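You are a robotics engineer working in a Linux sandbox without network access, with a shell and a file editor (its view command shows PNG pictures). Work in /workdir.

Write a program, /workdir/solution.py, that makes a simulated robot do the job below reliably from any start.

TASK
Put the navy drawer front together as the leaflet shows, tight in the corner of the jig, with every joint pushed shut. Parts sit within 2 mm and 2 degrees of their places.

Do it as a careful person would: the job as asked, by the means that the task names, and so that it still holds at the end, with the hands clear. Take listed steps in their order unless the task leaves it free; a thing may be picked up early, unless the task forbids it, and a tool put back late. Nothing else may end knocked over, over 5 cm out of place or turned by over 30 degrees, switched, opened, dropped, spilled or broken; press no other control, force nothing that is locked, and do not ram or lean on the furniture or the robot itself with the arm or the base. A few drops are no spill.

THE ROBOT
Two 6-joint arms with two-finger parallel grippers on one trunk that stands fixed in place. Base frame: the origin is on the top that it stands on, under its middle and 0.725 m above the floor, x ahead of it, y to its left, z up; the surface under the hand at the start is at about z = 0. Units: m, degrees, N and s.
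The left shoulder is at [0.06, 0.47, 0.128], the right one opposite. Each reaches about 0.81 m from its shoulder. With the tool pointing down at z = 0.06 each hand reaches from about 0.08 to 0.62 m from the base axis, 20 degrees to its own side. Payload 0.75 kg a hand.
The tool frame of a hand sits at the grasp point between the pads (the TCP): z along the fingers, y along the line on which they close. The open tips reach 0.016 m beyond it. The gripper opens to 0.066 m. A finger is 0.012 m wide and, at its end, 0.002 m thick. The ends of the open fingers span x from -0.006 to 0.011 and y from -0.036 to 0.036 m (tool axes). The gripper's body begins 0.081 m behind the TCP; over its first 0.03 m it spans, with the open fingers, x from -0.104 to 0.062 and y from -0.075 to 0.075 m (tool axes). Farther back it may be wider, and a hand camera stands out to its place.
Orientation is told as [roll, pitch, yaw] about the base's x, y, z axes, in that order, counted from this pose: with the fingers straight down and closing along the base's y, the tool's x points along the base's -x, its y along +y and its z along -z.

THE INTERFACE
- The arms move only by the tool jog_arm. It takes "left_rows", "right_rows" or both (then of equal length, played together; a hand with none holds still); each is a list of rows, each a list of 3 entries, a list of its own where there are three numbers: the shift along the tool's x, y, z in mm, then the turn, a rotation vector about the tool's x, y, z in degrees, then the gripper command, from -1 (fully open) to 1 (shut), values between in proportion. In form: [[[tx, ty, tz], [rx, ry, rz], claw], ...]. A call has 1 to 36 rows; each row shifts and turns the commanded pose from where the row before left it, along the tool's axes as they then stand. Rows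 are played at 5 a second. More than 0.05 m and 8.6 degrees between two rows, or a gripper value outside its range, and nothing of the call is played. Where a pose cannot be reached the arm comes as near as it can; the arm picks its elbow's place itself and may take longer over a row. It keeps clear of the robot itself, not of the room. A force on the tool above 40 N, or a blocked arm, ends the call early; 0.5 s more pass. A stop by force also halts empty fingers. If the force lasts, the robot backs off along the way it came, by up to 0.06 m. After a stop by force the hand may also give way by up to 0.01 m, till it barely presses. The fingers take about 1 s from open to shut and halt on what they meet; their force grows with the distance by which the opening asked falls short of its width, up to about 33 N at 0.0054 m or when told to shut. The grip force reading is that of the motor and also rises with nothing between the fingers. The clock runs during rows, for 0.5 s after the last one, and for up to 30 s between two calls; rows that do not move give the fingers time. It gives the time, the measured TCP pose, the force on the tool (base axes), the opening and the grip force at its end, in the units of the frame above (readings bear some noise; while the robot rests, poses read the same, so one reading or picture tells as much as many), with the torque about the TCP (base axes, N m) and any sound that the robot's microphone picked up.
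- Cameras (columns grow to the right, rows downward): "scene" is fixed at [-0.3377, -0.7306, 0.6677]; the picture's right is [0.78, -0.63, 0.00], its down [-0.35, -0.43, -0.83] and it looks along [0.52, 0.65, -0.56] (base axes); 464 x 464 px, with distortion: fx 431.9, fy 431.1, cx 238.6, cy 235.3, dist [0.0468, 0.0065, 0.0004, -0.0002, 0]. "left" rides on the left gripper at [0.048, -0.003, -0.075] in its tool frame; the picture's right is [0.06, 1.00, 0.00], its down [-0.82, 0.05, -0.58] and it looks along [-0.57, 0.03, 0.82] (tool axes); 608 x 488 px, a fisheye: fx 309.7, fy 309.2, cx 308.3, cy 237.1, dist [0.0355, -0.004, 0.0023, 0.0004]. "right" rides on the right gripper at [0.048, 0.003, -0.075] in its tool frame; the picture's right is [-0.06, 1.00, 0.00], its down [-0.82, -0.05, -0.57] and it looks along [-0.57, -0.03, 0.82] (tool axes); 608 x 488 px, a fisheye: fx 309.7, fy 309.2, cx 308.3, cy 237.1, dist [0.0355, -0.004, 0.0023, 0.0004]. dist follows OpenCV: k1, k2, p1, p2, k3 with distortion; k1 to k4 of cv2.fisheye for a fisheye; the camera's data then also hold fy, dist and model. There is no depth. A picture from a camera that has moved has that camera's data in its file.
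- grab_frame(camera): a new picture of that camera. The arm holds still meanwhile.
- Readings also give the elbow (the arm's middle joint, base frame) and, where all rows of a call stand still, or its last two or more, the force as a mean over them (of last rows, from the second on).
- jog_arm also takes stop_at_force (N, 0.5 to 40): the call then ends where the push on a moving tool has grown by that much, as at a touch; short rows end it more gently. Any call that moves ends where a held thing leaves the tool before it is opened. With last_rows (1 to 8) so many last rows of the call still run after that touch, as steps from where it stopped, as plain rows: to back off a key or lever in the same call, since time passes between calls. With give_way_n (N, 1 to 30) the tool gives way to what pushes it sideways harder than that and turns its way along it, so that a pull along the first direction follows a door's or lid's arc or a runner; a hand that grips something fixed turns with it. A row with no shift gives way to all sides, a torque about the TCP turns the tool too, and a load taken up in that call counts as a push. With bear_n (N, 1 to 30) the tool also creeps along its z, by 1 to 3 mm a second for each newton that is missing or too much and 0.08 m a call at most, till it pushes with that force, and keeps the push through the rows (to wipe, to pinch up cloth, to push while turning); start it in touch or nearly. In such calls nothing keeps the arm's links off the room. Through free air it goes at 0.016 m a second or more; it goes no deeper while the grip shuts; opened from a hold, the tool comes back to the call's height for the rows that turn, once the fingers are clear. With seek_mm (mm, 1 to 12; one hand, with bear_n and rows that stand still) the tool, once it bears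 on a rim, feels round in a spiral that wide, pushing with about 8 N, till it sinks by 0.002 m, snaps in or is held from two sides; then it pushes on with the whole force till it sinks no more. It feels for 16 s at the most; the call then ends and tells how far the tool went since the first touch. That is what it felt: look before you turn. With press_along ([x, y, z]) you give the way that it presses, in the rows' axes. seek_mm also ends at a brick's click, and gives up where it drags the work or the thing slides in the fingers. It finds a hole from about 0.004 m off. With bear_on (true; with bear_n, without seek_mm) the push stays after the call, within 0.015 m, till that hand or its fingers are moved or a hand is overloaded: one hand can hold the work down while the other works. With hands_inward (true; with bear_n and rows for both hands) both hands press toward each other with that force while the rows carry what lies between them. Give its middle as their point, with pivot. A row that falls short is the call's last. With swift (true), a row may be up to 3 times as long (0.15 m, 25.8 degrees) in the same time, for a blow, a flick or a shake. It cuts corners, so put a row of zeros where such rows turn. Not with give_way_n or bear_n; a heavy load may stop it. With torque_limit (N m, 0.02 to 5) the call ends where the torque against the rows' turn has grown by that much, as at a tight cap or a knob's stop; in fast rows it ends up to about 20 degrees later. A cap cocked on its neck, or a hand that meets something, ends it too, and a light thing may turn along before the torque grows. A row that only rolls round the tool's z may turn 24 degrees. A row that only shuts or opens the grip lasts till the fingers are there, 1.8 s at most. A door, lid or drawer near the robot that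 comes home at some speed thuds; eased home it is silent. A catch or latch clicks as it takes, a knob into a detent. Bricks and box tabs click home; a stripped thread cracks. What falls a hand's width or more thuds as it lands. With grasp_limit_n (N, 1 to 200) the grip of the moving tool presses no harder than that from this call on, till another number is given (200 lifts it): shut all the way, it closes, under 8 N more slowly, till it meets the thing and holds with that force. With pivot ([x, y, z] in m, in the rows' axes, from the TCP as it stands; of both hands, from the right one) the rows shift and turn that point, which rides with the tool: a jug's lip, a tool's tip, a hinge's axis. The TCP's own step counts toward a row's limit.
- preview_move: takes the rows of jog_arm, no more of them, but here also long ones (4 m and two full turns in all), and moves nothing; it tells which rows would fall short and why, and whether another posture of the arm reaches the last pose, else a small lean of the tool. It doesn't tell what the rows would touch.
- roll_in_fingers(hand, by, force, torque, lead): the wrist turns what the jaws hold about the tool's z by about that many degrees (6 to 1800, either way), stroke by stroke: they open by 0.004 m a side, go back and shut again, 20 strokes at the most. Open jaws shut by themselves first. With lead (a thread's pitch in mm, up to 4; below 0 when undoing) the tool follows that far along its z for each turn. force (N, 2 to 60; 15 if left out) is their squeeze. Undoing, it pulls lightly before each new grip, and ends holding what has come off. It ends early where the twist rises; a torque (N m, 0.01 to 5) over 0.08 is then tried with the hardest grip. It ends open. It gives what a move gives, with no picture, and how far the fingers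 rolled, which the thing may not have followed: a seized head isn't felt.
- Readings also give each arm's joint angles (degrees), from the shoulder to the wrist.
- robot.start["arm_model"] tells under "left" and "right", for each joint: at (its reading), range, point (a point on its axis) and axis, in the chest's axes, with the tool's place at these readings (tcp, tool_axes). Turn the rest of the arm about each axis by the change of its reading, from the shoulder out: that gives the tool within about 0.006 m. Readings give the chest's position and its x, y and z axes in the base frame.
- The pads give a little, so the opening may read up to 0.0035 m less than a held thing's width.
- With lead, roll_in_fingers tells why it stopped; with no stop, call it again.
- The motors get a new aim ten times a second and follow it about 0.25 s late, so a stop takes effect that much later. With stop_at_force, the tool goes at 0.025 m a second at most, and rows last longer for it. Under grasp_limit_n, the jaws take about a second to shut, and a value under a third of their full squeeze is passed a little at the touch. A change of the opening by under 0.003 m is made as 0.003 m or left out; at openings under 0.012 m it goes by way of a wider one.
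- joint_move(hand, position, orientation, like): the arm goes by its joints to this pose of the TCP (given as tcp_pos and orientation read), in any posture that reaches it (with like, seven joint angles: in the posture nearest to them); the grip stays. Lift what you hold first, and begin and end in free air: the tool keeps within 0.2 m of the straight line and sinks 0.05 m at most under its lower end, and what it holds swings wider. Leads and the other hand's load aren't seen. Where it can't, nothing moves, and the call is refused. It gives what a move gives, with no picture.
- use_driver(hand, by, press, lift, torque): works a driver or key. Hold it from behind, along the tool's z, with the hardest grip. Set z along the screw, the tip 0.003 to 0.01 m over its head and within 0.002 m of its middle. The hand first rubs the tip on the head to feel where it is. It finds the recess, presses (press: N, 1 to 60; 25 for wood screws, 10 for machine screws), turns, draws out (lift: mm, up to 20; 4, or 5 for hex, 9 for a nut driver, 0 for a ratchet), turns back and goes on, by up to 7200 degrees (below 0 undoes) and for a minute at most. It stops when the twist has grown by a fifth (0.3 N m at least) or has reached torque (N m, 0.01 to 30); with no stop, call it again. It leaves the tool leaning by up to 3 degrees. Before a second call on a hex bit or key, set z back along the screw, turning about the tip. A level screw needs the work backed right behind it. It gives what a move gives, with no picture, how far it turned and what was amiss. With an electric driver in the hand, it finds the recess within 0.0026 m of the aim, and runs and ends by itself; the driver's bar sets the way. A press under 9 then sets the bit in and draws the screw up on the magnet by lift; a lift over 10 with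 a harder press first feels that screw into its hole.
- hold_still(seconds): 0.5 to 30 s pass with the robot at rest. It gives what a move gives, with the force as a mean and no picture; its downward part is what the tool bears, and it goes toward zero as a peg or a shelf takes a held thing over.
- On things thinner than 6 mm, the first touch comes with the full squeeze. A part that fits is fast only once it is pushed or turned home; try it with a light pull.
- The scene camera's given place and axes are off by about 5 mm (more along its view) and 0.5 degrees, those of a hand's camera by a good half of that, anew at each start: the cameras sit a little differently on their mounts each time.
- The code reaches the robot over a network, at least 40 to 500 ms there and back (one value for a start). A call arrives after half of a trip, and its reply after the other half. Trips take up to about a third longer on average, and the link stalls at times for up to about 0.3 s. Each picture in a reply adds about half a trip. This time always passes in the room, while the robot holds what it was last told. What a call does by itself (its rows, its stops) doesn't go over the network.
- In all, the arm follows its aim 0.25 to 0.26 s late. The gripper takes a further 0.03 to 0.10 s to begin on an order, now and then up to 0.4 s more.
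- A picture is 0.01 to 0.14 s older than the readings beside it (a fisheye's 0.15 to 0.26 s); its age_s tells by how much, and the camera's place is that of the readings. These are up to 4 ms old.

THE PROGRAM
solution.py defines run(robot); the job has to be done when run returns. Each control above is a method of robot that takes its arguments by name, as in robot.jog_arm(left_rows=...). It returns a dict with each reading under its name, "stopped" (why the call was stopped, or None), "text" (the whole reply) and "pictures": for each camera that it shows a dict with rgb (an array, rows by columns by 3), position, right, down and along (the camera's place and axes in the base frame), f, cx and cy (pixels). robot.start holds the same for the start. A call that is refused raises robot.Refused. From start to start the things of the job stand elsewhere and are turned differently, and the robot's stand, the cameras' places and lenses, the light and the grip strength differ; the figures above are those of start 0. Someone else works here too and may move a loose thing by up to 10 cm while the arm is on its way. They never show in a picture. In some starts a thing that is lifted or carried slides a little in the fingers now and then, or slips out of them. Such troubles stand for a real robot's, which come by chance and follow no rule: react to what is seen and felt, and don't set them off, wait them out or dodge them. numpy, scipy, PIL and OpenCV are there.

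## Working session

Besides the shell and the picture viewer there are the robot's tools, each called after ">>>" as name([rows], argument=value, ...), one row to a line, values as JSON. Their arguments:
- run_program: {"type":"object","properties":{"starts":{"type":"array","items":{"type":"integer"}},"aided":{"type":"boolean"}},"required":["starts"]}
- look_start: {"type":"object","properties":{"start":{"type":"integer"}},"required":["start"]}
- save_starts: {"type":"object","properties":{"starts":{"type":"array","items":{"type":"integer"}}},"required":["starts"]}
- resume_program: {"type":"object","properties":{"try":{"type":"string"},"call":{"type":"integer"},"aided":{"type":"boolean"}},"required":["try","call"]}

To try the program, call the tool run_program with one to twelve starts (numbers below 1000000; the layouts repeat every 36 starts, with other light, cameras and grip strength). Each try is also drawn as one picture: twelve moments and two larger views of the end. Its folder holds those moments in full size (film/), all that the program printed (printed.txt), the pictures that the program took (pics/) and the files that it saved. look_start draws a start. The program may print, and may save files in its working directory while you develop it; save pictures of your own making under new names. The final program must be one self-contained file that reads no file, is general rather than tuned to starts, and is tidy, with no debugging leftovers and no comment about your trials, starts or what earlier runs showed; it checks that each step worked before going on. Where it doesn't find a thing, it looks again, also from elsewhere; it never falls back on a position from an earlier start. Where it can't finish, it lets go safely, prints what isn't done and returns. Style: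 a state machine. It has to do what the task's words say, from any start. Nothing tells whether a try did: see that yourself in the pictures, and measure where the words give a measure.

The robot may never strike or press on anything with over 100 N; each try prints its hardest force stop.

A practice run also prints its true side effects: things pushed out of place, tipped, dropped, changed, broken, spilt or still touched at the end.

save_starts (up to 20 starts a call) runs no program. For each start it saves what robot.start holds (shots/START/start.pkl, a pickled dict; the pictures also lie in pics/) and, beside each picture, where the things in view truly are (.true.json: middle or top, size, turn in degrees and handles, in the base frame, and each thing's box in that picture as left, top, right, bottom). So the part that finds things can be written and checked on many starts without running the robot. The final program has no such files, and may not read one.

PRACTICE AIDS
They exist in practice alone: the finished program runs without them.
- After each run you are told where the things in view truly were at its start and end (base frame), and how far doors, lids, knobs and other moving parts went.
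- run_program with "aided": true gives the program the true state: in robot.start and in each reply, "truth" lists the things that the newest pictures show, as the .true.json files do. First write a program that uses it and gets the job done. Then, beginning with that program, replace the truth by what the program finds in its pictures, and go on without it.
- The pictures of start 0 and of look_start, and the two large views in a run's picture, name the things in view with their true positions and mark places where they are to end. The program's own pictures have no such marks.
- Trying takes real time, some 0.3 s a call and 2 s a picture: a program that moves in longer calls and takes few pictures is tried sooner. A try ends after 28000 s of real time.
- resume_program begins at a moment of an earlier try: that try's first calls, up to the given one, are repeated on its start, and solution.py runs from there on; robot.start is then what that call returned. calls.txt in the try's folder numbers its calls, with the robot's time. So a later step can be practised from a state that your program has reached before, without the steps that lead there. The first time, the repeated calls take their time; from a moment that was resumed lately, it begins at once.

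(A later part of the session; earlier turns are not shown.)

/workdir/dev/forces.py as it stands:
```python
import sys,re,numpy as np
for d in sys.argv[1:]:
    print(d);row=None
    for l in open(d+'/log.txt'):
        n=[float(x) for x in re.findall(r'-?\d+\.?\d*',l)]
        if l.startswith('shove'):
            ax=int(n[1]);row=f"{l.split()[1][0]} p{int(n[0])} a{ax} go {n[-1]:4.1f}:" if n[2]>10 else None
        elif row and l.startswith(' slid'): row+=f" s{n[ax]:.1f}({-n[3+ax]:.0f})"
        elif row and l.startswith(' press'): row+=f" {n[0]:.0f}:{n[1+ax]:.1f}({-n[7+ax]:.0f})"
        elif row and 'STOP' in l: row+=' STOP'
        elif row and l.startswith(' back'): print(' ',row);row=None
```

>>> run_program(starts=[5,7,10,11,14,15,16,17,18,19,21,23], aided=true)

```text
start 5: the program ran to its end; ended at 567 s after 340 calls; force stops 0; side effects: none; picture: runs/013_start5/film.png
truly, at the start (base frame, m): short stile middle [0.279, -0.512, 0.01], turned 51.0 degrees; short stile middle [0.207, 0.216, 0.01], turned 18.0 degrees; long rail middle [0.23, 0.377, 0.01], turned 51.0 degrees; long rail middle [0.227, -0.259, 0.01], turned -176.0 degrees; center panel middle [0.367, -0.343, 0.006], turned -2.0 degrees; leaflet middle [0.622, -0.077, 0.133], turned -98.0 degrees
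truly, at the end (base frame, m): short stile middle [0.34, -0.136, 0.022], turned 0.0 degrees; short stile middle [0.34, 0.115, 0.022], turned -180.0 degrees; long rail middle [0.385, -0.01, 0.022], turned 90.0 degrees; long rail middle [0.295, -0.01, 0.022], turned -90.0 degrees; center panel middle [0.34, -0.01, 0.018], turned 90.0 degrees
The drawer front is together in the corner of the jig.

start 7: the program ran to its end; ended at 778 s after 381 calls; force stops 0; side effects: none; picture: runs/013_start7/film.png
truly, at the start (base frame, m): short stile middle [0.221, -0.512, 0.01], turned 70.0 degrees; short stile middle [0.26, 0.261, 0.01], turned -153.0 degrees; long rail middle [0.325, 0.383, 0.01], turned -4.0 degrees; long rail middle [0.353, -0.271, 0.01], turned -2.0 degrees; center panel middle [0.282, -0.378, 0.006], turned 3.0 degrees; leaflet middle [0.589, -0.048, 0.133], turned -90.0 degrees
truly, at the end (base frame, m): short stile middle [0.34, -0.135, 0.022], turned 0.0 degrees; short stile middle [0.34, 0.116, 0.022], turned -180.0 degrees; long rail middle [0.385, -0.01, 0.022], turned 90.0 degrees; long rail middle [0.295, -0.01, 0.022], turned -90.0 degrees; center panel middle [0.34, -0.009, 0.018], turned 90.0 degrees
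The drawer front is together in the corner of the jig.

start 10: the program ran to its end; ended at 623 s after 341 calls; force stops 0; side effects: none; picture: runs/013_start10/film.png
truly, at the start (base frame, m): short stile middle [0.289, -0.383, 0.01], turned 16.0 degrees; short stile middle [0.374, 0.421, 0.01], turned 123.0 degrees; long rail middle [0.507, 0.422, 0.01], turned 70.0 degrees; long rail middle [0.301, -0.166, 0.01], turned -5.0 degrees; center panel middle [0.355, -0.248, 0.006], turned 1.0 degrees; leaflet middle [0.631, 0.031, 0.133], turned -93.0 degrees
truly, at the end (base frame, m): short stile middle [0.34, -0.036, 0.022], turned 0.0 degrees; short stile middle [0.34, 0.216, 0.022], turned 180.0 degrees; long rail middle [0.385, 0.09, 0.022], turned 90.0 degrees; long rail middle [0.295, 0.09, 0.022], turned -90.0 degrees; center panel middle [0.34, 0.091, 0.018], turned 90.0 degrees
The drawer front is together in the corner of the jig.

start 11: the program ran to its end; ended at 600 s after 317 calls; force stops 0; side effects: none; picture: runs/013_start11/film.png
truly, at the start (base frame, m): short stile middle [0.317, -0.502, 0.01], turned -161.0 degrees; short stile middle [0.288, 0.229, 0.01], turned 7.0 degrees; long rail middle [0.306, 0.423, 0.01], turned -27.0 degrees; long rail middle [0.338, -0.267, 0.01], turned 2.0 degrees; center panel middle [0.296, -0.349, 0.006], turned 5.0 degrees; leaflet middle [0.592, -0.114, 0.133], turned -90.0 degrees
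truly, at the end (base frame, m): short stile middle [0.34, -0.135, 0.022], turned 0.0 degrees; short stile middle [0.34, 0.116, 0.022], turned -180.0 degrees; long rail middle [0.385, -0.01, 0.022], turned 90.0 degrees; long rail middle [0.295, -0.01, 0.022], turned -90.0 degrees; center panel middle [0.34, -0.009, 0.018], turned 90.0 degrees
The drawer front is together in the corner of the jig.

start 14: the program ran to its end; ended at 611 s after 351 calls; force stops 0; side effects: none; picture: runs/013_start14/film.png
truly, at the start (base frame, m): short stile middle [0.244, -0.511, 0.01], turned -37.0 degrees; short stile middle [0.436, 0.18, 0.01], turned 137.0 degrees; long rail middle [0.257, 0.309, 0.01], turned -173.0 degrees; long rail middle [0.324, -0.311, 0.01], turned -8.0 degrees; center panel middle [0.325, -0.401, 0.006], turned -1.0 degrees; leaflet middle [0.601, -0.123, 0.133], turned -90.0 degrees
truly, at the end (base frame, m): short stile middle [0.29, -0.185, 0.022], turned 0.0 degrees; short stile middle [0.29, 0.066, 0.022], turned -180.0 degrees; long rail middle [0.335, -0.06, 0.022], turned 90.0 degrees; long rail middle [0.245, -0.06, 0.022], turned -90.0 degrees; center panel middle [0.29, -0.059, 0.018], turned 90.0 degrees
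The drawer front is together in the corner of the jig.

start 15: the program ran to its end; ended at 638 s after 318 calls; force stops 0; side effects: none; picture: runs/013_start15/film.png
truly, at the start (base frame, m): short stile middle [0.378, -0.496, 0.01], turned 167.0 degrees; short stile middle [0.423, 0.234, 0.01], turned 158.0 degrees; long rail middle [0.296, 0.402, 0.01], turned -50.0 degrees; long rail middle [0.263, -0.243, 0.01], turned -17.0 degrees; center panel middle [0.418, -0.375, 0.006], turned -10.0 degrees; leaflet middle [0.643, 0.039, 0.133], turned -89.0 degrees
truly, at the end (base frame, m): short stile middle [0.34, -0.136, 0.022], turned 0.0 degrees; short stile middle [0.339, 0.116, 0.022], turned 180.0 degrees; long rail middle [0.385, -0.01, 0.022], turned 90.0 degrees; long rail middle [0.295, -0.01, 0.022], turned -90.0 degrees; center panel middle [0.34, -0.009, 0.018], turned -90.0 degrees
The drawer front is together in the corner of the jig.

start 16: the program ran to its end; ended at 574 s after 337 calls; force stops 0; side effects: none; picture: runs/013_start16/film.png
truly, at the start (base frame, m): short stile middle [0.371, -0.463, 0.01], turned 127.0 degrees; short stile middle [0.164, 0.285, 0.01], turned -64.0 degrees; long rail middle [0.377, 0.439, 0.01], turned 69.0 degrees; long rail middle [0.318, -0.254, 0.01], turned 1.0 degrees; center panel middle [0.324, -0.335, 0.006], turned 2.0 degrees; leaflet middle [0.551, 0.059, 0.133], turned -90.0 degrees
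truly, at the end (base frame, m): short stile middle [0.29, -0.135, 0.022], turned 0.0 degrees; short stile middle [0.29, 0.116, 0.022], turned -180.0 degrees; long rail middle [0.336, -0.01, 0.022], turned 90.0 degrees; long rail middle [0.245, -0.01, 0.022], turned -90.0 degrees; center panel middle [0.291, -0.009, 0.018], turned 90.0 degrees
The drawer front is together in the corner of the jig.

start 17: the program ran to its end; ended at 832 s after 434 calls; force stops 0; side effects: none; picture: runs/013_start17/film.png
truly, at the start (base frame, m): short stile middle [0.209, -0.469, 0.01], turned -95.0 degrees; short stile middle [0.387, 0.268, 0.01], turned 155.0 degrees; long rail middle [0.454, 0.428, 0.01], turned -20.0 degrees; long rail middle [0.335, -0.264, 0.01], turned -5.0 degrees; center panel middle [0.413, -0.367, 0.006], turned -2.0 degrees; leaflet middle [0.62, -0.062, 0.133], turned -84.0 degrees
truly, at the end (base frame, m): short stile middle [0.209, -0.469, 0.01], turned -95.0 degrees; short stile middle [0.34, 0.116, 0.022], turned 180.0 degrees; long rail middle [0.385, -0.01, 0.022], turned 90.0 degrees; long rail middle [0.295, -0.01, 0.022], turned -90.0 degrees; center panel middle [0.34, -0.01, 0.018], turned 90.0 degrees
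Not done

start 18: the program ran to its end; ended at 368 s after 220 calls; force stops 0; side effects: none; picture: runs/013_start18/film.png
truly, at the start (base frame, m): short stile middle [0.448, -0.532, 0.01], turned 57.0 degrees; short stile middle [0.374, 0.207, 0.01], turned 156.0 degrees; long rail middle [0.521, 0.319, 0.01], turned -11.0 degrees; long rail middle [0.397, -0.322, 0.01], turned -2.0 degrees; center panel middle [0.351, -0.406, 0.006], turned 0.0 degrees; leaflet middle [0.616, 0.014, 0.133], turned -95.0 degrees
truly, at the end (base frame, m): short stile middle [0.448, -0.532, 0.01], turned 57.0 degrees; short stile middle [0.34, 0.066, 0.022], turned -180.0 degrees; long rail middle [0.521, 0.319, 0.01], turned -11.0 degrees; long rail middle [0.386, -0.06, 0.022], turned 90.0 degrees; center panel middle [0.341, -0.059, 0.018], turned 90.0 degrees
Not done

start 19: the program ran to its end; ended at 671 s after 398 calls; force stops 0; side effects: none; picture: runs/013_start19/film.png
truly, at the start (base frame, m): short stile middle [0.345, -0.512, 0.01], turned 2.0 degrees; short stile middle [0.517, 0.225, 0.01], turned 163.0 degrees; long rail middle [0.252, 0.457, 0.01], turned 88.0 degrees; long rail middle [0.384, -0.263, 0.01], turned -2.0 degrees; center panel middle [0.317, -0.38, 0.006], turned 6.0 degrees; leaflet middle [0.645, -0.069, 0.133], turned -92.0 degrees
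truly, at the end (base frame, m): short stile middle [0.34, -0.136, 0.022], turned 0.0 degrees; short stile middle [0.34, 0.116, 0.022], turned 180.0 degrees; long rail middle [0.386, -0.01, 0.022], turned 90.0 degrees; long rail middle [0.295, -0.01, 0.022], turned -90.0 degrees; center panel middle [0.34, -0.009, 0.018], turned 90.0 degrees
The drawer front is together in the corner of the jig.

start 21: the program ran to its end; ended at 635 s after 372 calls; force stops 0; side effects: none; picture: runs/013_start21/film.png
truly, at the start (base frame, m): short stile middle [0.256, -0.413, 0.01], turned -123.0 degrees; short stile middle [0.267, 0.317, 0.01], turned -10.0 degrees; long rail middle [0.259, 0.48, 0.01], turned 59.0 degrees; long rail middle [0.362, -0.165, 0.01], turned -179.0 degrees; center panel middle [0.4, -0.269, 0.006], turned -12.0 degrees; leaflet middle [0.582, 0.16, 0.133], turned -98.0 degrees
truly, at the end (base frame, m): short stile middle [0.34, -0.036, 0.022], turned 0.0 degrees; short stile middle [0.34, 0.216, 0.022], turned 180.0 degrees; long rail middle [0.385, 0.09, 0.022], turned 90.0 degrees; long rail middle [0.295, 0.09, 0.022], turned -90.0 degrees; center panel middle [0.34, 0.09, 0.018], turned -90.0 degrees; leaflet middle [0.582, 0.16, 0.133], turned -98.0 degrees
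The drawer front is together in the corner of the jig.

start 23: the program ran to its end; ended at 685 s after 354 calls; force stops 0; side effects: none; picture: runs/013_start23/film.png
truly, at the start (base frame, m): short stile middle [0.263, -0.399, 0.01], turned -3.0 degrees; short stile middle [0.179, 0.307, 0.01], turned -150.0 degrees; long rail middle [0.347, 0.491, 0.01], turned -170.0 degrees; long rail middle [0.268, -0.178, 0.01], turned 171.0 degrees; center panel middle [0.336, -0.29, 0.006], turned 167.0 degrees; leaflet middle [0.621, 0.107, 0.133], turned -90.0 degrees
truly, at the end (base frame, m): short stile middle [0.34, -0.035, 0.022], turned 0.0 degrees; short stile middle [0.34, 0.216, 0.022], turned 180.0 degrees; long rail middle [0.386, 0.09, 0.022], turned 90.0 degrees; long rail middle [0.295, 0.09, 0.022], turned -90.0 degrees; center panel middle [0.341, 0.091, 0.018], turned 90.0 degrees
The drawer front is together in the corner of the jig.
```

```bash
cd /workdir
for s in 17 18; do echo == $s; grep -vE '^(==|hover|down|load|grip|hold|bands| press| slid| before| back| eased|   measured)' runs/013_start$s/log.txt | cut -c1-210 | tail -32; done; grep -E 'TROUBLE|TEXT|Traceback' runs/013_start*/log.txt | cut -c10-150 | grep -v 'start18'
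```

```text
== 17
TROUBLE 301 no stile was found within reach
hint [ 276.4 -263.1    1.1   -2. ]
hint [ 613.  -188.2    1.1   86. ]
hint [ 387.8 -377.9    1.1  174. ]
hint [ 598.1 -182.3    1.2   94. ]
hint [ 171.1 -474.5    1.2   82. ]
[('stile', array([ 173. , -474.3,    1.2,   82.9]))]
TROUBLE 325 no stile was found within reach
hint [ 598.6 -181.4    1.2   94. ]
hint [ 171.5 -474.3    1.2   82. ]
[('stile', array([ 173.5, -474.2,    1.2,   83. ]))]
TROUBLE 343 no stile was found within reach
hint [ 599.8 -183.5    1.3   94. ]
hint [ 172.1 -476.3    1.3   82. ]
[('stile', array([ 173.2, -474. ,    1.3,   83. ]))]
TROUBLE 361 no stile was found within reach
hint [ 598.4 -183.2    1.3   94. ]
hint [ 170.7 -476.     1.3   82. ]
[('stile', array([ 173.5, -474.3,    1.3,   83. ]))]
TROUBLE 379 no stile was found within reach
hint [ 633.9 -183.8    1.3   26. ]
hint [ 171.9 -477.4    1.3   82. ]
[('stile', array([ 173.3, -474.1,    1.3,   83. ]))]
TROUBLE 397 no stile was found within reach
hint [ 598.3 -182.     1.4   94. ]
hint [ 171.2 -474.8    1.4   82. ]
[('stile', array([ 173.3, -474.1,    1.4,   83. ]))]
TROUBLE 415 no stile was found within reach
hint [ 598.3 -181.     1.4   94. ]
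hint [ 170.8 -476.8    1.4   82. ]
[('stile', array([ 173.5, -474.4,    1.4,   83. ]))]
TROUBLE 433 no stile was found within reach
== 18
  112 r jig 1 0.84 | 1 1.00 [-0.5 -0.   0.1] | 1 1.00 [-12.5 -17.4  -0.3]
  121 r jig 1 0.99 | 1 1.00 [-0.4  0.5  0.1] | 1 1.00 [  0.2 -17.6  -0. ]
shove right part 1 axis 1 force 26 [ -20.3 -289.7   35.1   90. ] to go [17.6 17.7]
  123 r jig 1 0.89 | 1 1.00 [-0.4 -0.   0.1] | 1 0.90 [  0.  -17.6  -0. ]
  135 r jig 1 0.99 | 1 1.00 [-0.2  0.6  0.1] | 1 1.00 [ 0.1 -0.  -0.1]
[('rail', array([531.3, 330.5,   0.3, 171.2])), ('panel', array([ 387.1, -397.5,    0.3,    2.3])), ('stile', array([ 488.8, -519.5,    0.3,   59.1]))]
landed [ 0.2  1.1  1.  -0.1 -0.1 -0. ] [-2.2 -1.1  8.2]
  157 r jig 1 0.99 | 1 0.94 [-0.3  0.5  0.2] | 1 1.00 [ 0.3 -0.1 -0. ] | 1 1.00 [-23.8 -15.4   0.1]
shove right part 2 axis 0 force 26 [-135.9 -165.5   35.1   -0. ] to go [23.6 23.9]
  159 r jig 1 0.86 | 0 0.63 [-0.3 -0.   0.2] | 1 0.98 [-0.  -0.1 -0. ] | 0 0.95 [-23.8 -15.4   0.1]
  171 r jig 1 0.99 | 1 1.00 [-0.1  0.5  0.1] | 1 1.00 [ 0.5 -0.2 -0. ] | 1 1.00 [  0.5 -15.5   0. ]
shove right part 2 axis 1 force 26 [ -70.  -287.6   35.1   90. ] to go [15.5 15.5]
  173 r jig 1 0.96 | 1 0.97 [-0.1 -0.   0.1] | 1 1.00 [-0.  -0.2 -0. ] | 1 0.95 [  0.  -15.5   0. ]
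  186 r jig 1 0.99 | 1 0.98 [-0.2  0.6  0.1] | 1 1.00 [ 0.4 -0.3 -0. ] | 1 1.00 [ 0.3 -0.1 -0. ]
[('rail', array([531.3, 330.5,   0.3, 171.2])), ('stile', array([ 488.8, -519.5,    0.3,   59.1]))]
TROUBLE 186 no rail was found within reach
hint [ 423.6 -308.6    0.3  178. ]
hint [ 382.5 -397.9    0.3    2. ]
[('stile', array([ 489.1, -519.4,    0.3,   59.1])), ('rail', array([531.2, 332.6,   0.3, 171.2]))]
TROUBLE 195 no rail was found within reach
[('stile', array([ 489.1, -519.5,    0.3,   59.1])), ('rail', array([531.2, 332.7,   0.3, 171.2]))]
TROUBLE 199 no rail was found within reach
[('stile', array([ 489. , -519.5,    0.3,   59.1])), ('rail', array([531.1, 332.6,   0.3, 171.2]))]
TROUBLE 203 no rail was found within reach
[('stile', array([ 489. , -519.5,    0.3,   59.1])), ('rail', array([531.5, 332.6,   0.3, 171.2]))]
TROUBLE 207 no rail was found within reach
[('stile', array([ 489. , -519.5,    0.3,   59.1])), ('rail', array([531. , 332.5,   0.3, 171.2]))]
TROUBLE 211 no rail was found within reach
[('stile', array([ 489. , -519.4,    0.3,   59.1])), ('rail', array([531.4, 332.6,   0.3, 171.2]))]
TROUBLE 215 no rail was found within reach
[('stile', array([ 489. , -519.4,    0.3,   59.1])), ('rail', array([531.2, 332.4,   0.3, 171.2]))]
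TROUBLE 219 no rail was found within reach
start16/log.txt:TROUBLE 34 the part is not where it was
start17/log.txt:TROUBLE 301 no stile was found within reach
start17/log.txt:TROUBLE 325 no stile was found within reach
start17/log.txt:TROUBLE 343 no stile was found within reach
start17/log.txt:TROUBLE 361 no stile was found within reach
start17/log.txt:TROUBLE 379 no stile was found within reach
start17/log.txt:TROUBLE 397 no stile was found within reach
start17/log.txt:TROUBLE 415 no stile was found within reach
start17/log.txt:TROUBLE 433 no stile was found within reach
start7/log.txt:TROUBLE 310 no stile was found within reach
```

```bash
cd /workdir && wc -l src/*.py && cat src/a_geom.py src/d_arm.py
```

```text
   80 src/a_geom.py
   90 src/b_shapes.py
  291 src/c_view.py
  267 src/d_arm.py
  193 src/e_find.py
  568 src/f_job.py
 1489 total
import cv2
import numpy as np
from scipy.optimize import linprog
from scipy.spatial.transform import Rotation

MM = 0.001
DEG = np.pi / 180
EX, EY, EZ = np.eye(3)
TOOL_DOWN = np.diag([-1.0, 1.0, -1.0])


# ---------------------------------------------------------------- poses

def rot(vector):
    return cv2.Rodrigues(np.asarray(vector, float))[0]


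def rotvec(matrix):
    return Rotation.from_matrix(matrix).as_rotvec()


def frame_of(columns):
    """The true rotation nearest to three rounded axes."""
    return Rotation.from_matrix(np.array(columns, float).T).as_matrix()


def pose(position=(0, 0, 0), axes=None):
    T = np.eye(4)
    T[:3, 3] = position
    if axes is not None:
        T[:3, :3] = axes
    return T


def flat_pose(x, y, z, yaw):
    return pose((x, y, z), rot(yaw * EZ))


def tool_pose(position, heading, lean=0.0):
    """A hand whose camera faces `heading`; a positive lean turns the camera downward."""
    return pose(position, rot(heading * EZ) @ rot(lean * EY) @ TOOL_DOWN)


def inverse(T):
    return pose(-T[:3, :3].T @ T[:3, 3], T[:3, :3].T)


def apply(T, points):
    return np.asarray(points, float) @ T[:3, :3].T + T[:3, 3]


def nudged(T, step):
    """T shifted by step[:3] and turned about its own origin by step[3:], in base axes."""
    return pose(T[:3, 3] + step[:3], rot(step[3:]) @ T[:3, :3])


def offset(T, reference):
    """The step that takes `reference` to T."""
    return np.r_[T[:3, 3] - reference[:3, 3], rotvec(T[:3, :3] @ reference[:3, :3].T)]


def yaw_of(T):
    return np.arctan2(T[1, 0], T[0, 0])


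def heading_of(tool):
    return np.arctan2(-tool[0, 1], tool[1, 1])


def wrap(angle):
    return (angle + np.pi) % (2 * np.pi) - np.pi


def towards(angle):
    return np.array([np.cos(angle), np.sin(angle), 0.0])


def unit(vectors):
    return vectors / (np.linalg.norm(vectors, axis=-1, keepdims=True) + 1e-12)



# ---------------------------------------------------------------- arms

JOINTS = [0, 1, 3, 4, 5, 6]
TRAIL = np.array([0.27, 0.58, 0.58, 0.36, 0.23, 0.44]) * DEG    # friction keeps a joint this far behind its command
SAG = np.array([0, 2.2, 2.2, 0, 0, 0]) * DEG                    # per metre of lever
STIFFNESS = np.array([80, 250, 260, 78, 135, 30])                # N m a radian
ZERO_ERROR = np.array([2.5, 1.2, 1.5, 3.0, 2.0, 3.0]) * DEG
MOST_BEND = 6.3 * DEG                                           # a joint held farther from its aim counts as blocked
DRIFT = np.array([0.15, 0.2, 0.25, 0.3, 0.3, 0.3]) * DEG
FULL_OPENING = 66 * MM
TIP = np.array([3.7, 0, 18]) * MM                               # the middle between the fingertips, in tool axes


def tip_of(T):
    return apply(T, TIP)


def tip_pose(point, heading, lean=0.0):
    """The hand's pose with its fingertips round the point and their lowest corner at its height."""
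    T = tool_pose(point, heading, lean) @ pose(-TIP)
    return raised(T, point[2] - apply(T, FINGER[1:3])[:, 2].min())


def raised(T, by):
    return pose(by * EZ) @ T


class Trouble(Exception):
    """A step did not work."""


class Arm:
    """One arm. All poses that go in or out are true poses in the jig's frame.

    The readings are off by a shift, a zero error of each joint and a drift that changes with posture;
    a Kalman filter learns these from the pictures."""

    def __init__(self, robot, side):
        self.robot, self.side = robot, side
        start, model = robot.start, robot.start["arm_model"][side]
        chest = pose(start["chest position"], frame_of(start["chest axes"]))
        self.points = apply(chest, np.array(model["point"])[JOINTS])
        self.axes = unit(np.array(model["axis"])[JOINTS] @ chest[:3, :3].T)
        self.zero = np.array(model["at"])[JOINTS] * DEG
        self.limits = (np.array(model["range"])[JOINTS] + (9, -9)) * DEG
        self.limits[2, 0] = 30 * DEG
        self.home = chest @ pose(model["tcp"], frame_of(model["tool_axes"]))
        self.waist, self.wrist = np.sign(self.axes[[0, 5], 2])
        self.trail, self.lag = TRAIL.copy(), np.zeros(6)
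        self.gap = FULL_OPENING
        self.forget(np.eye(4))
        self.read(start)
        self.mount = self.given_mount = inverse(self.chain(self.q)[0]) @ camera_pose(start["pictures"][side])
        self.lens = None

    # kinematics, in the robot's base frame

    def chain(self, q):
        """The tool's pose at these joint angles, and its Jacobian."""
        T, points, axes = np.eye(4), [], []
        for point, axis, angle in zip(self.points, self.axes, q - self.zero):
            points.append(apply(T, point))
            axes.append(T[:3, :3] @ axis)
            turn = rot(axis * angle)
            T = T @ pose(point - turn @ point, turn)
        T = T @ self.home
        return T, np.c_[np.cross(axes, T[:3, 3] - points), axes].T

    def azimuth(self, T):
        x, y = T[:2, 3] - self.points[0, :2]
        return np.arctan2(y, x)

    def solve(self, T, q=None):
        """The joint angles for a pose, or None."""
        if q is None:
            roll = wrap(heading_of(T) - self.azimuth(T))
            q = np.array([self.waist * self.azimuth(T), 0, 90 * DEG, 0, 70 * DEG, self.wrist * roll])
        for _ in range(25):
            here, jacobian = self.chain(q)
            error = offset(T, here)
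            if np.abs(error).max() < 2e-5:
                return q
            step = np.linalg.solve(jacobian.T @ jacobian + 1e-6 * np.eye(6), jacobian.T @ error)
            q = q + step * min(1, 0.4 / np.abs(step).max())
        return None

    def sag(self, q):
        return SAG * self.chain(q)[1][2]

    # where the hand truly is

    def forget(self, jig):
        self.base = inverse(jig)
        self.errors = np.zeros(15)
        self.doubt = np.diag(np.r_[30 * MM, 30 * MM, 2 * MM, ZERO_ERROR, DRIFT] ** 2)
        self.seen_at = None

    @property
    def frame(self):
        return pose(self.errors[:3]) @ self.base

    @property
    def joint_error(self):
        return self.errors[3:9] + self.errors[9:]

    @property
    def tool(self):
        return self.frame @ self.chain(self.q + self.joint_error)[0]

    def read(self, reply):
        def reading(name):
            return np.array(reply[self.side + "_" + name], float)
        axes = Rotation.from_euler("xyz", reading("orientation"), degrees=True).as_matrix() @ TOOL_DOWN
        angles = reading("joint angles")[JOINTS] * DEG
        exact = self.solve(pose(reading("tcp_pos"), axes), angles)
        self.q = angles if exact is None else exact
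        self.opening, self.force = float(reading("opening")), reading("force") @ self.base[:3, :3].T

    def snap(self):
        picture = self.robot.grab_frame(camera=self.side)["pictures"][self.side]
        exact = self.solve(camera_pose(picture) @ inverse(self.given_mount), self.q)
        self.q = self.q if exact is None else exact
        return picture

    def view(self, picture):
        """The picture at the camera's expected pose, with the doubt about that pose."""
        if self.seen_at is not None:
            keep = np.exp(-np.abs(self.q - self.seen_at).max() / (60 * DEG) - 0.04)
            fade = np.r_[np.ones(9), np.full(6, keep)]
            self.errors *= fade
            self.doubt = self.doubt * np.outer(fade, fade) + np.diag(np.r_[np.zeros(9), (1 - keep ** 2) * DRIFT ** 2])
        self.seen_at = self.q
        view = View(picture, self.mount, self.opening)
        view.T = view.expected = self.tool @ self.mount
        jacobian = np.kron(np.eye(2), self.base[:3, :3]) @ self.chain(self.q + self.joint_error)[1]
        jacobian[:3] += np.cross(jacobian[3:].T, view.T[:3, 3] - self.tool[:3, 3]).T
        view.slope = np.c_[np.eye(6)[:, :3], jacobian, jacobian]
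        view.doubt = view.slope @ self.doubt @ view.slope.T + np.diag(np.r_[[0.2 * MM] * 3, [0.03 * DEG] * 3] ** 2)
        return view

    def learn(self, view):
        """Take over what a fitted view tells about the camera's pose."""
        gain = self.doubt @ view.slope.T @ np.linalg.inv(view.doubt)
        self.doubt = self.doubt - gain @ (view.doubt - view.spread) @ gain.T
        for _ in range(2):
            self.errors += gain @ offset(view.T, self.tool @ self.mount)

    def sees(self, T, points):
        """The share of the points that the camera would show clear of the open fingers, with the hand at T."""
        return np.mean(sample(self.lens.room, self.lens.project(points, T @ self.mount)) > 12)

    # motion

    def posture(self, goal, near=None):
        """The joint readings for a pose, or None if it is out of reach."""
        q = self.solve(inverse(self.frame) @ goal, None if near is None else near + self.joint_error)
        return None if q is None else q - self.joint_error

    def leeway(self, q):
        """How far the tightest joint is from its limit."""
        return -np.inf if q is None else min((q - self.limits[:, 0]).min(), (self.limits[:, 1] - q).min())

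    def line(self, start, end, pace):
        """Poses along a straight line, with the wrist rolling the way that its limits allow."""
        def bearing(T):
            return self.azimuth(inverse(self.frame) @ T) + yaw_of(self.frame)
        first, last = (wrap(heading_of(T) - bearing(T)) for T in (start, end))
        tilts = [rot(-heading_of(T) * EZ) @ T[:3, :3] for T in (start, end)]
        shift, tilt = end[:3, 3] - start[:3, 3], rotvec(tilts[1] @ tilts[0].T)
        turn = abs(last - first + wrap(bearing(end) - bearing(start))) + np.linalg.norm(tilt)
        count = int(max(np.linalg.norm(shift) / pace, turn / (6.5 * DEG), abs(last - first) / (9 * DEG))) + 1
        for share in np.arange(1, count + 1) / count:
            T = pose(start[:3, 3] + share * shift)
            T[:3, :3] = rot((bearing(T) + first + share * (last - first)) * EZ) @ rot(share * tilt) @ tilts[0]
            yield T

    def path(self, goals, pace):
        """The joint readings along straight lines through the goals, or None if the arm cannot follow them."""
        steps = [self.q]
        for start, end in zip([self.tool, *goals], goals):
            for T in self.line(start, end, pace):
                steps.append(self.posture(T, steps[-1]))
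                if self.leeway(steps[-1]) < min(-6 * DEG, self.leeway(self.q) - DEG):
                    return None
        return steps[1:]

    def rows(self, aims):
        """The rows that take the command through these joint angles."""
        commands, rows = [self.chain(q + self.sag(q))[0] for q in aims], []
        for before, after in zip(commands, commands[1:]):
            step = inverse(before) @ after
            shift, turn = step[:3, 3] / MM, rotvec(step[:3, :3])
            pieces = int(max(np.linalg.norm(shift) / 48, np.linalg.norm(turn) / (8.4 * DEG))) + 1
            for piece in range(pieces):
                rows.append([(shift @ rot(turn * piece / pieces) / pieces).tolist(), (turn / DEG / pieces).tolist(), self.claw])
        return rows

    @property
    def claw(self):
        return float(np.clip(1 - 2 * self.gap / FULL_OPENING, -1, 1))

    def still(self, count=1):
        return [[[0, 0, 0], [0, 0, 0], self.claw]] * count

    def play(self, rows):
        for first in range(0, len(rows), 36):
            try:
                reply = self.robot.jog_arm(**{self.side + "_rows": rows[first:first + 36]})
            except self.robot.Refused as refusal:
                raise Trouble(str(refusal))
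            self.read(reply)
            if reply["stopped"]:
                self.lag = -self.sag(self.q)
                raise Trouble(reply["stopped"])

    def move(self, *goals, pace=30 * MM, touch=False):
        """Go through the goals in straight lines, `pace` metres a row. With `touch` the hand may be held up."""
        steps = self.path(goals, pace)
        if steps is None:
            raise Trouble(f"the {self.side} hand cannot reach its goal")
        anchor, way, lag = self.q, np.zeros(6), self.lag
        aims = [self.q + lag]
        for q in steps:
            moved = np.abs(q - anchor) > 0.08 * DEG
            way, anchor = np.where(moved, np.sign(q - anchor), way), np.where(moved, q, anchor)
            lag = np.where(way != 0, way * self.trail, lag)
            aims.append(q + lag)
        start = self.q
        self.play(self.rows(aims) + self.still())
        short = steps[-1] - self.q
        if touch:
            self.lag = lag + short
            return
        slid = (way * (self.q - start) > 0.15 * DEG) | (way != 0) & (np.ptp(steps, axis=0) > 2 * DEG)
        turned = slid & (way * self.lag < -0.8 * self.trail) & (np.abs(short).max() < 1.5 * DEG)
        self.trail = np.clip(self.trail + 0.1 * turned * way * short, 0.6 * TRAIL, 1.5 * TRAIL)
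        self.lag = np.where(slid, way * self.trail, np.clip(lag + short, -1.5 * self.trail, 1.5 * self.trail))

    def bend(self, q, force):
        """How far the joints give when the fingertips push with this force."""
        T, jacobian = self.chain(q)
        force = force @ self.base[:3, :3]
        return jacobian.T @ np.r_[force, np.cross(T[:3, :3] @ TIP, force)] / STIFFNESS

    def press(self, goal, force, rows=4):
        """Aim the joints so that the fingertips, if they are held up at the goal, push with this force."""
        q = self.posture(goal, self.q)
        if q is None:
            raise Trouble(f"the {self.side} hand cannot reach its goal")
        bend = self.bend(q, force)
        bend *= MOST_BEND / max(MOST_BEND, np.abs(bend).max())
        aim = q + bend + np.clip(bend, -0.5 * self.trail, 0.5 * self.trail)
        self.play(self.rows(np.linspace(self.q + self.lag, aim, rows + 1)) + self.still())
        self.lag = aim - self.q

    def settle(self, goal, within=1.5 * MM, tries=3):
        """Small moves till the readings agree with the goal."""
        for _ in range(tries):
            if np.linalg.norm(tip_of(goal) - tip_of(self.tool)) < within:
                break
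            self.move(goal, pace=8 * MM)

    def grip(self, gap):
        self.gap = gap
        self.play(self.still(6))
```

```bash
cd /workdir && cat src/e_find.py
```

```text
# ---------------------------------------------------------------- finding things

def flat_sigma(shift, turn):
    return np.array([shift, shift, 1e-6, 1e-6, 1e-6, turn])


FLAT, TIPPED = flat_sigma(10 * MM, 4 * DEG), np.r_[10 * MM, 10 * MM, 2 * MM, 4 * DEG, 2 * DEG, 4 * DEG]


def sides_found(body):
    """The share of edge points found in place on each long side and each end; nan where too few can show."""
    points, shares = body.rows[:, :3], []
    on_end = np.abs(points[:, 0]) > body.shape.navy_length / 2 - 0.2 * MM
    for pick in [~on_end & (sign * points[:, 1] > 0) for sign in (1, -1)] + [on_end & (sign * points[:, 0] > 0) for sign in (1, -1)]:
        edges = [body.good[pick & (body.rows[:, 8] == edge)] for edge in np.unique(body.rows[pick, 8])]
        shares.append(max([good.mean() for good in edges if len(good) >= 4], default=np.nan))
    return np.array(shares)


def face(view, image, body, ys, zs):
    """The image along lines that run the body's length at these y and z, where the view is free."""
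    xs = np.linspace(-0.45, 0.45, 120) * body.shape.navy_length
    uv = view.project(apply(body.T, np.stack(np.broadcast_arrays(xs, np.c_[ys], np.c_[zs]), -1)))
    return sample(image, uv)[:, sample(view.free, uv).min(0) > 0.99]


def has_rim(view, body):
    """Whether a pale strip runs beside the navy face on both sides, as on the panel."""
    for side in (-1, 1):
        strips = face(view, view.blue, body, side * (body.shape.navy_width / 2 + np.array([3, 9]) * MM), body.shape.height)
        if strips.shape[1] < 20 or np.median(strips[0] - strips[1]) < 0.13:
            return False
    return True


def banding(view, body):
    """The long side that faces the camera, and how banded it looks: a groove is, a plain side is not."""
    side = np.sign(apply(inverse(body.T), view.T[:3, 3])[1])
    heights = np.arange(5, 16.1, 0.5) * MM
    patch = face(view, view.colour, body, side * body.shape.width / 2, heights)
    if patch.shape[1] < 30:
        return side, np.nan
    patch, heights = np.log(cv2.blur(patch, (9, 1)) + 15), heights - heights.mean()
    patch -= patch.mean(0)
    patch -= heights[:, None, None] * np.einsum("i,ijk->jk", heights, patch) / (heights @ heights)
    return side, np.median(np.sqrt((patch ** 2).mean((0, 2))))


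def navy_spots(view, known):
    """Rough poses of bars of navy in the view, other than the known bodies, the clearest first."""
    cell, count = 3 * MM, 300
    steps = (np.arange(count) - count // 2) * cell
    frame = pose((*view.T[:2, 3], 0))
    navy = np.minimum(np.clip((view.cool - 0.3) / 0.15, -1, 1), np.clip((0.7 - view.red) / 0.1, -1, 1))
    top, seen = view.top_view(navy.astype(np.float32), frame, steps, steps, 10 * MM)
    top *= seen & (np.hypot(steps[:, None], steps) < 1.5 * view.T[2, 3])
    grid = apply(frame, np.stack(np.broadcast_arrays(steps[:, None], steps, 10 * MM), -1)).reshape(-1, 3)
    top[blocked(view.T[:3, 3], grid, known).reshape(top.shape)] = 0
    for _ in range(6):
        best = (0.45 * STILE.length * STILE.width / cell ** 2, None)
        for degrees in range(0, 180, 4):
            turn = cv2.getRotationMatrix2D((count // 2, count // 2), -degrees, 1)
            turned = cv2.warpAffine(top, turn, (count, count))
            for shape in (STILE, RAIL):
                size = np.array([shape.width, shape.length]) // (2 * cell) * 2 + 1
                inner, outer = (cv2.boxFilter(image, -1, tuple(int(n) for n in size + grow), normalize=False)
                                for image, grow in ((turned, 0), (np.maximum(turned, 0), 8)))
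                score = inner - 0.4 * (outer - cv2.boxFilter(np.maximum(turned, 0), -1, tuple(int(n) for n in size), normalize=False))
                i, j = np.unravel_index(np.argmax(score), score.shape)
                if score[i, j] > best[0]:
                    best = (score[i, j], shape, frame @ flat_pose(0, 0, 0, degrees * DEG) @ pose((steps[i], steps[j], 0)))
        if best[1] is None:
            return
        _, shape, T = best
        yield shape, T
        local = apply(inverse(T), grid).reshape(count, count, 3)
        top[(np.abs(local[..., 0]) < shape.length / 2 + 6 * MM) & (np.abs(local[..., 1]) < shape.width / 2 + 6 * MM)] = -0.5


def resting(shape, T, bodies):
    """The pose in which a part at T's place lies on the bench and these bodies."""
    T = flat_pose(*T[:2, 3], 0, yaw_of(T))
    feet = np.array([(x, y, low[2]) for low, high in shape.solids for x in np.linspace(low[0] + 3 * MM, high[0] - 3 * MM, 25)
                     for y in np.linspace(low[1] + 3 * MM, high[1] - 3 * MM, 7)])
    ground = np.zeros(len(feet))
    for body in bodies:
        local = apply(inverse(body.T) @ T, feet)[:, :2]
        for low, high in body.shape.solids:
            under = ((local > low[:2]) & (local < high[:2])).all(1)
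            ground[under] = np.maximum(ground[under], body.T[2, 3] + high[2])
    pitch, roll, height = linprog((0, 0, 1), -np.c_[feet[:, :2], np.ones(len(feet))], feet[:, 2] - ground, bounds=(None, None)).x
    return T @ pose(height * EZ, rot((np.arctan(roll), -np.arctan(pitch), 0)))


def whole(view, part):
    """Whether all of the part is in view and its outline was found; one side may be too slanted or lie on other navy."""
    middles = apply(part.T, np.array([EY, -EY, EX, -EX]) * (part.shape.navy_length, part.shape.navy_width, 0) / 2)
    sides, in_view = sides_found(part), sample(view.room, view.project(middles)) > 10
    excused = np.isnan(sides) & in_view & np.r_[True, True, [part.T[2, 3] > (DIM["board"] + 1) * MM] * 2]
    return part.support > 0.7 and ((sides > 0.5) | excused).all() and not excused[:2].all() and not excused[2:].all()


def identify(view, shape, T, scenery):
    """The part at a navy spot, if the view shows its outline; else None."""
    camera, fits = view.T, []
    on_jig = box_distance(T[None, :3, 3], *JIG.solids[0])[0] < shape.length / 2
    for shape in ([STILE] if shape is STILE else [PANEL, RAIL]):
        for height in (0, DIM["board"] * MM, 24 * MM)[:3 if on_jig else 1]:
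            rise = (height + shape.height - 10 * MM) / (camera[2, 3] - 10 * MM)
            guess = pose(np.r_[(camera - T)[:2, 3] * rise / 2, height]) @ T
            for sigma in (FLAT, TIPPED, FLAT)[:3 if on_jig else 1]:
                part = Body(shape, guess, sigma)
                fit(view, [part], view.doubt, (14, 9, 6, 4, 3), scenery)
                guess = resting(shape, part.T, scenery)
                if whole(view, part) and has_rim(view, part) == (shape is PANEL):
                    afloat = min(2, np.abs(offset(guess, part.T)[2:5] / (3 * MM, 4 * DEG, 4 * DEG)).max())
                    misfit = np.mean(np.minimum(np.abs(part.error), 1.5)) + 0.15 * afloat + 0.1 * (sigma is TIPPED)
                    part.sigma = FLAT if part.T[2, 2] > 0.9999 else TIPPED
                    fits.append((misfit, len(fits), part))
                view.T = camera
    return min(fits)[2] if fits else None


def find_leaflet(views):
    """The pose of the middle of the leaflet's foot line, which is white behind and wood in front, or None."""
    cell = 4 * MM
    xs, ys = np.arange(-0.02, 0.40, cell), np.arange(-0.85, 0.55, cell)
    best = (8, None)
    for yaw in np.arange(-21, 21.1, 3) * DEG:
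        frame, total, count = flat_pose(0, -0.15, 0, yaw) @ pose((0, 0.15, 0)), 0, 0
        for view in views:
            white = np.minimum(np.clip((view.cool - 0.17) / 0.1, -1, 1), np.clip((view.red - 0.6) / 0.2, -1, 1))
            top, seen = view.top_view(white.astype(np.float32), frame, xs, ys, 0)
            total, count = total + top * seen, count + seen
        white = (total / np.maximum(count, 1)).astype(np.float32)
        line, ends = (cv2.boxFilter(white, -1, (int(length / cell), 3), normalize=False) / 3 for length in (LEAFLET_LENGTH, 1.3 * LEAFLET_LENGTH))
        score = np.roll(2 * line - ends, -2, 0) - np.roll(line, 2, 0)
        score[xs < DIM["fence_w"] * MM + 3 * cell] = 0
        i, j = np.unravel_index(np.argmax(score[:-3]), score.shape)
        if score[i, j] > best[0]:
            best = (score[i, j], frame @ pose((xs[i], ys[j], 0)))
    return best[1]


# ---------------------------------------------------------------- keeping clear

LEAFLET_LENGTH, LEAFLET_DEPTH, LEAFLET_HEIGHT = 0.42, 0.193, 0.265
HAND = [(np.array(low) * MM, np.array(high) * MM) for low, high in (
    ((-106, -77, -200), (66, 77, -79)), ((-30, -62, -79), (28, 62, -30)), ((-14, -45, -30), (16, 45, 17)))]


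def box_distance(points, low, high):
    beyond = np.maximum(low - points, points - high)
    return np.linalg.norm(np.maximum(beyond, 0), axis=1) + np.minimum(beyond.max(1), 0)


def crowding(T, gap, bodies):
    """How deep the backs of the fingers would reach into these bodies, in all; their tips count most."""
    backs = np.array([(x - 0.2 * up * np.sign(-x), side * (gap / 2 / MM + 3 + 0.45 * up), 17 - up)
                      for x in (-3, 10) for side in (-1, 1) for up in (0, 8, 16)]) * MM
    depth = np.zeros(len(backs))
    for body in bodies:
        for low, high in body.shape.solids:
            depth = np.maximum(depth, 1.5 * MM - box_distance(apply(inverse(body.T) @ T, backs), low, high))
    return depth @ np.tile([3, 1, 0.5], 4) / 4


class Room:
    """What the hands must not meet, as balls: the robot's mast and arm stands and the leaflet; and the wall behind."""

    def __init__(self, base, shoulders, leaflet):
        balls = [(0, 0, z, 0.052 - 0.2 * z) for z in (0.02, 0.05, 0.08)]
        balls += [(-0.3 * (z - 0.07), 0, z, 0.022) for z in np.arange(0.11, 0.5, 0.02)]
        balls += [(x, y, z, 0.068) for x, y, _ in shoulders for z in (0.02, 0.06, 0.1, 0.14)]
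        balls = np.array(balls)
        balls[:, :3] = apply(base, balls[:, :3])
        sheet = [(LEAFLET_DEPTH / 2 * (1 + slope), y, LEAFLET_HEIGHT * (1 - abs(slope)), 0.008)
                 for slope in np.linspace(-1, 1, 21) for y in np.linspace(-0.5, 0.5, 15) * LEAFLET_LENGTH]
        sheet = np.array(sheet)
        sheet[:, :3] = apply(leaflet, sheet[:, :3])
        self.balls = np.r_[balls, sheet]
        self.wall = apply(leaflet, (LEAFLET_DEPTH, 0, 0))[0]

    def clearance(self, T, boxes):
        local = apply(inverse(T), self.balls[:, :3])
        least = np.inf
        for low, high in boxes:
            distance = box_distance(local, low, high) - self.balls[:, 3]
            farthest = T[0, 3] + np.maximum(T[0, :3] * low, T[0, :3] * high).sum()
            least = min(least, distance.min(), self.wall - farthest)
        return least
```

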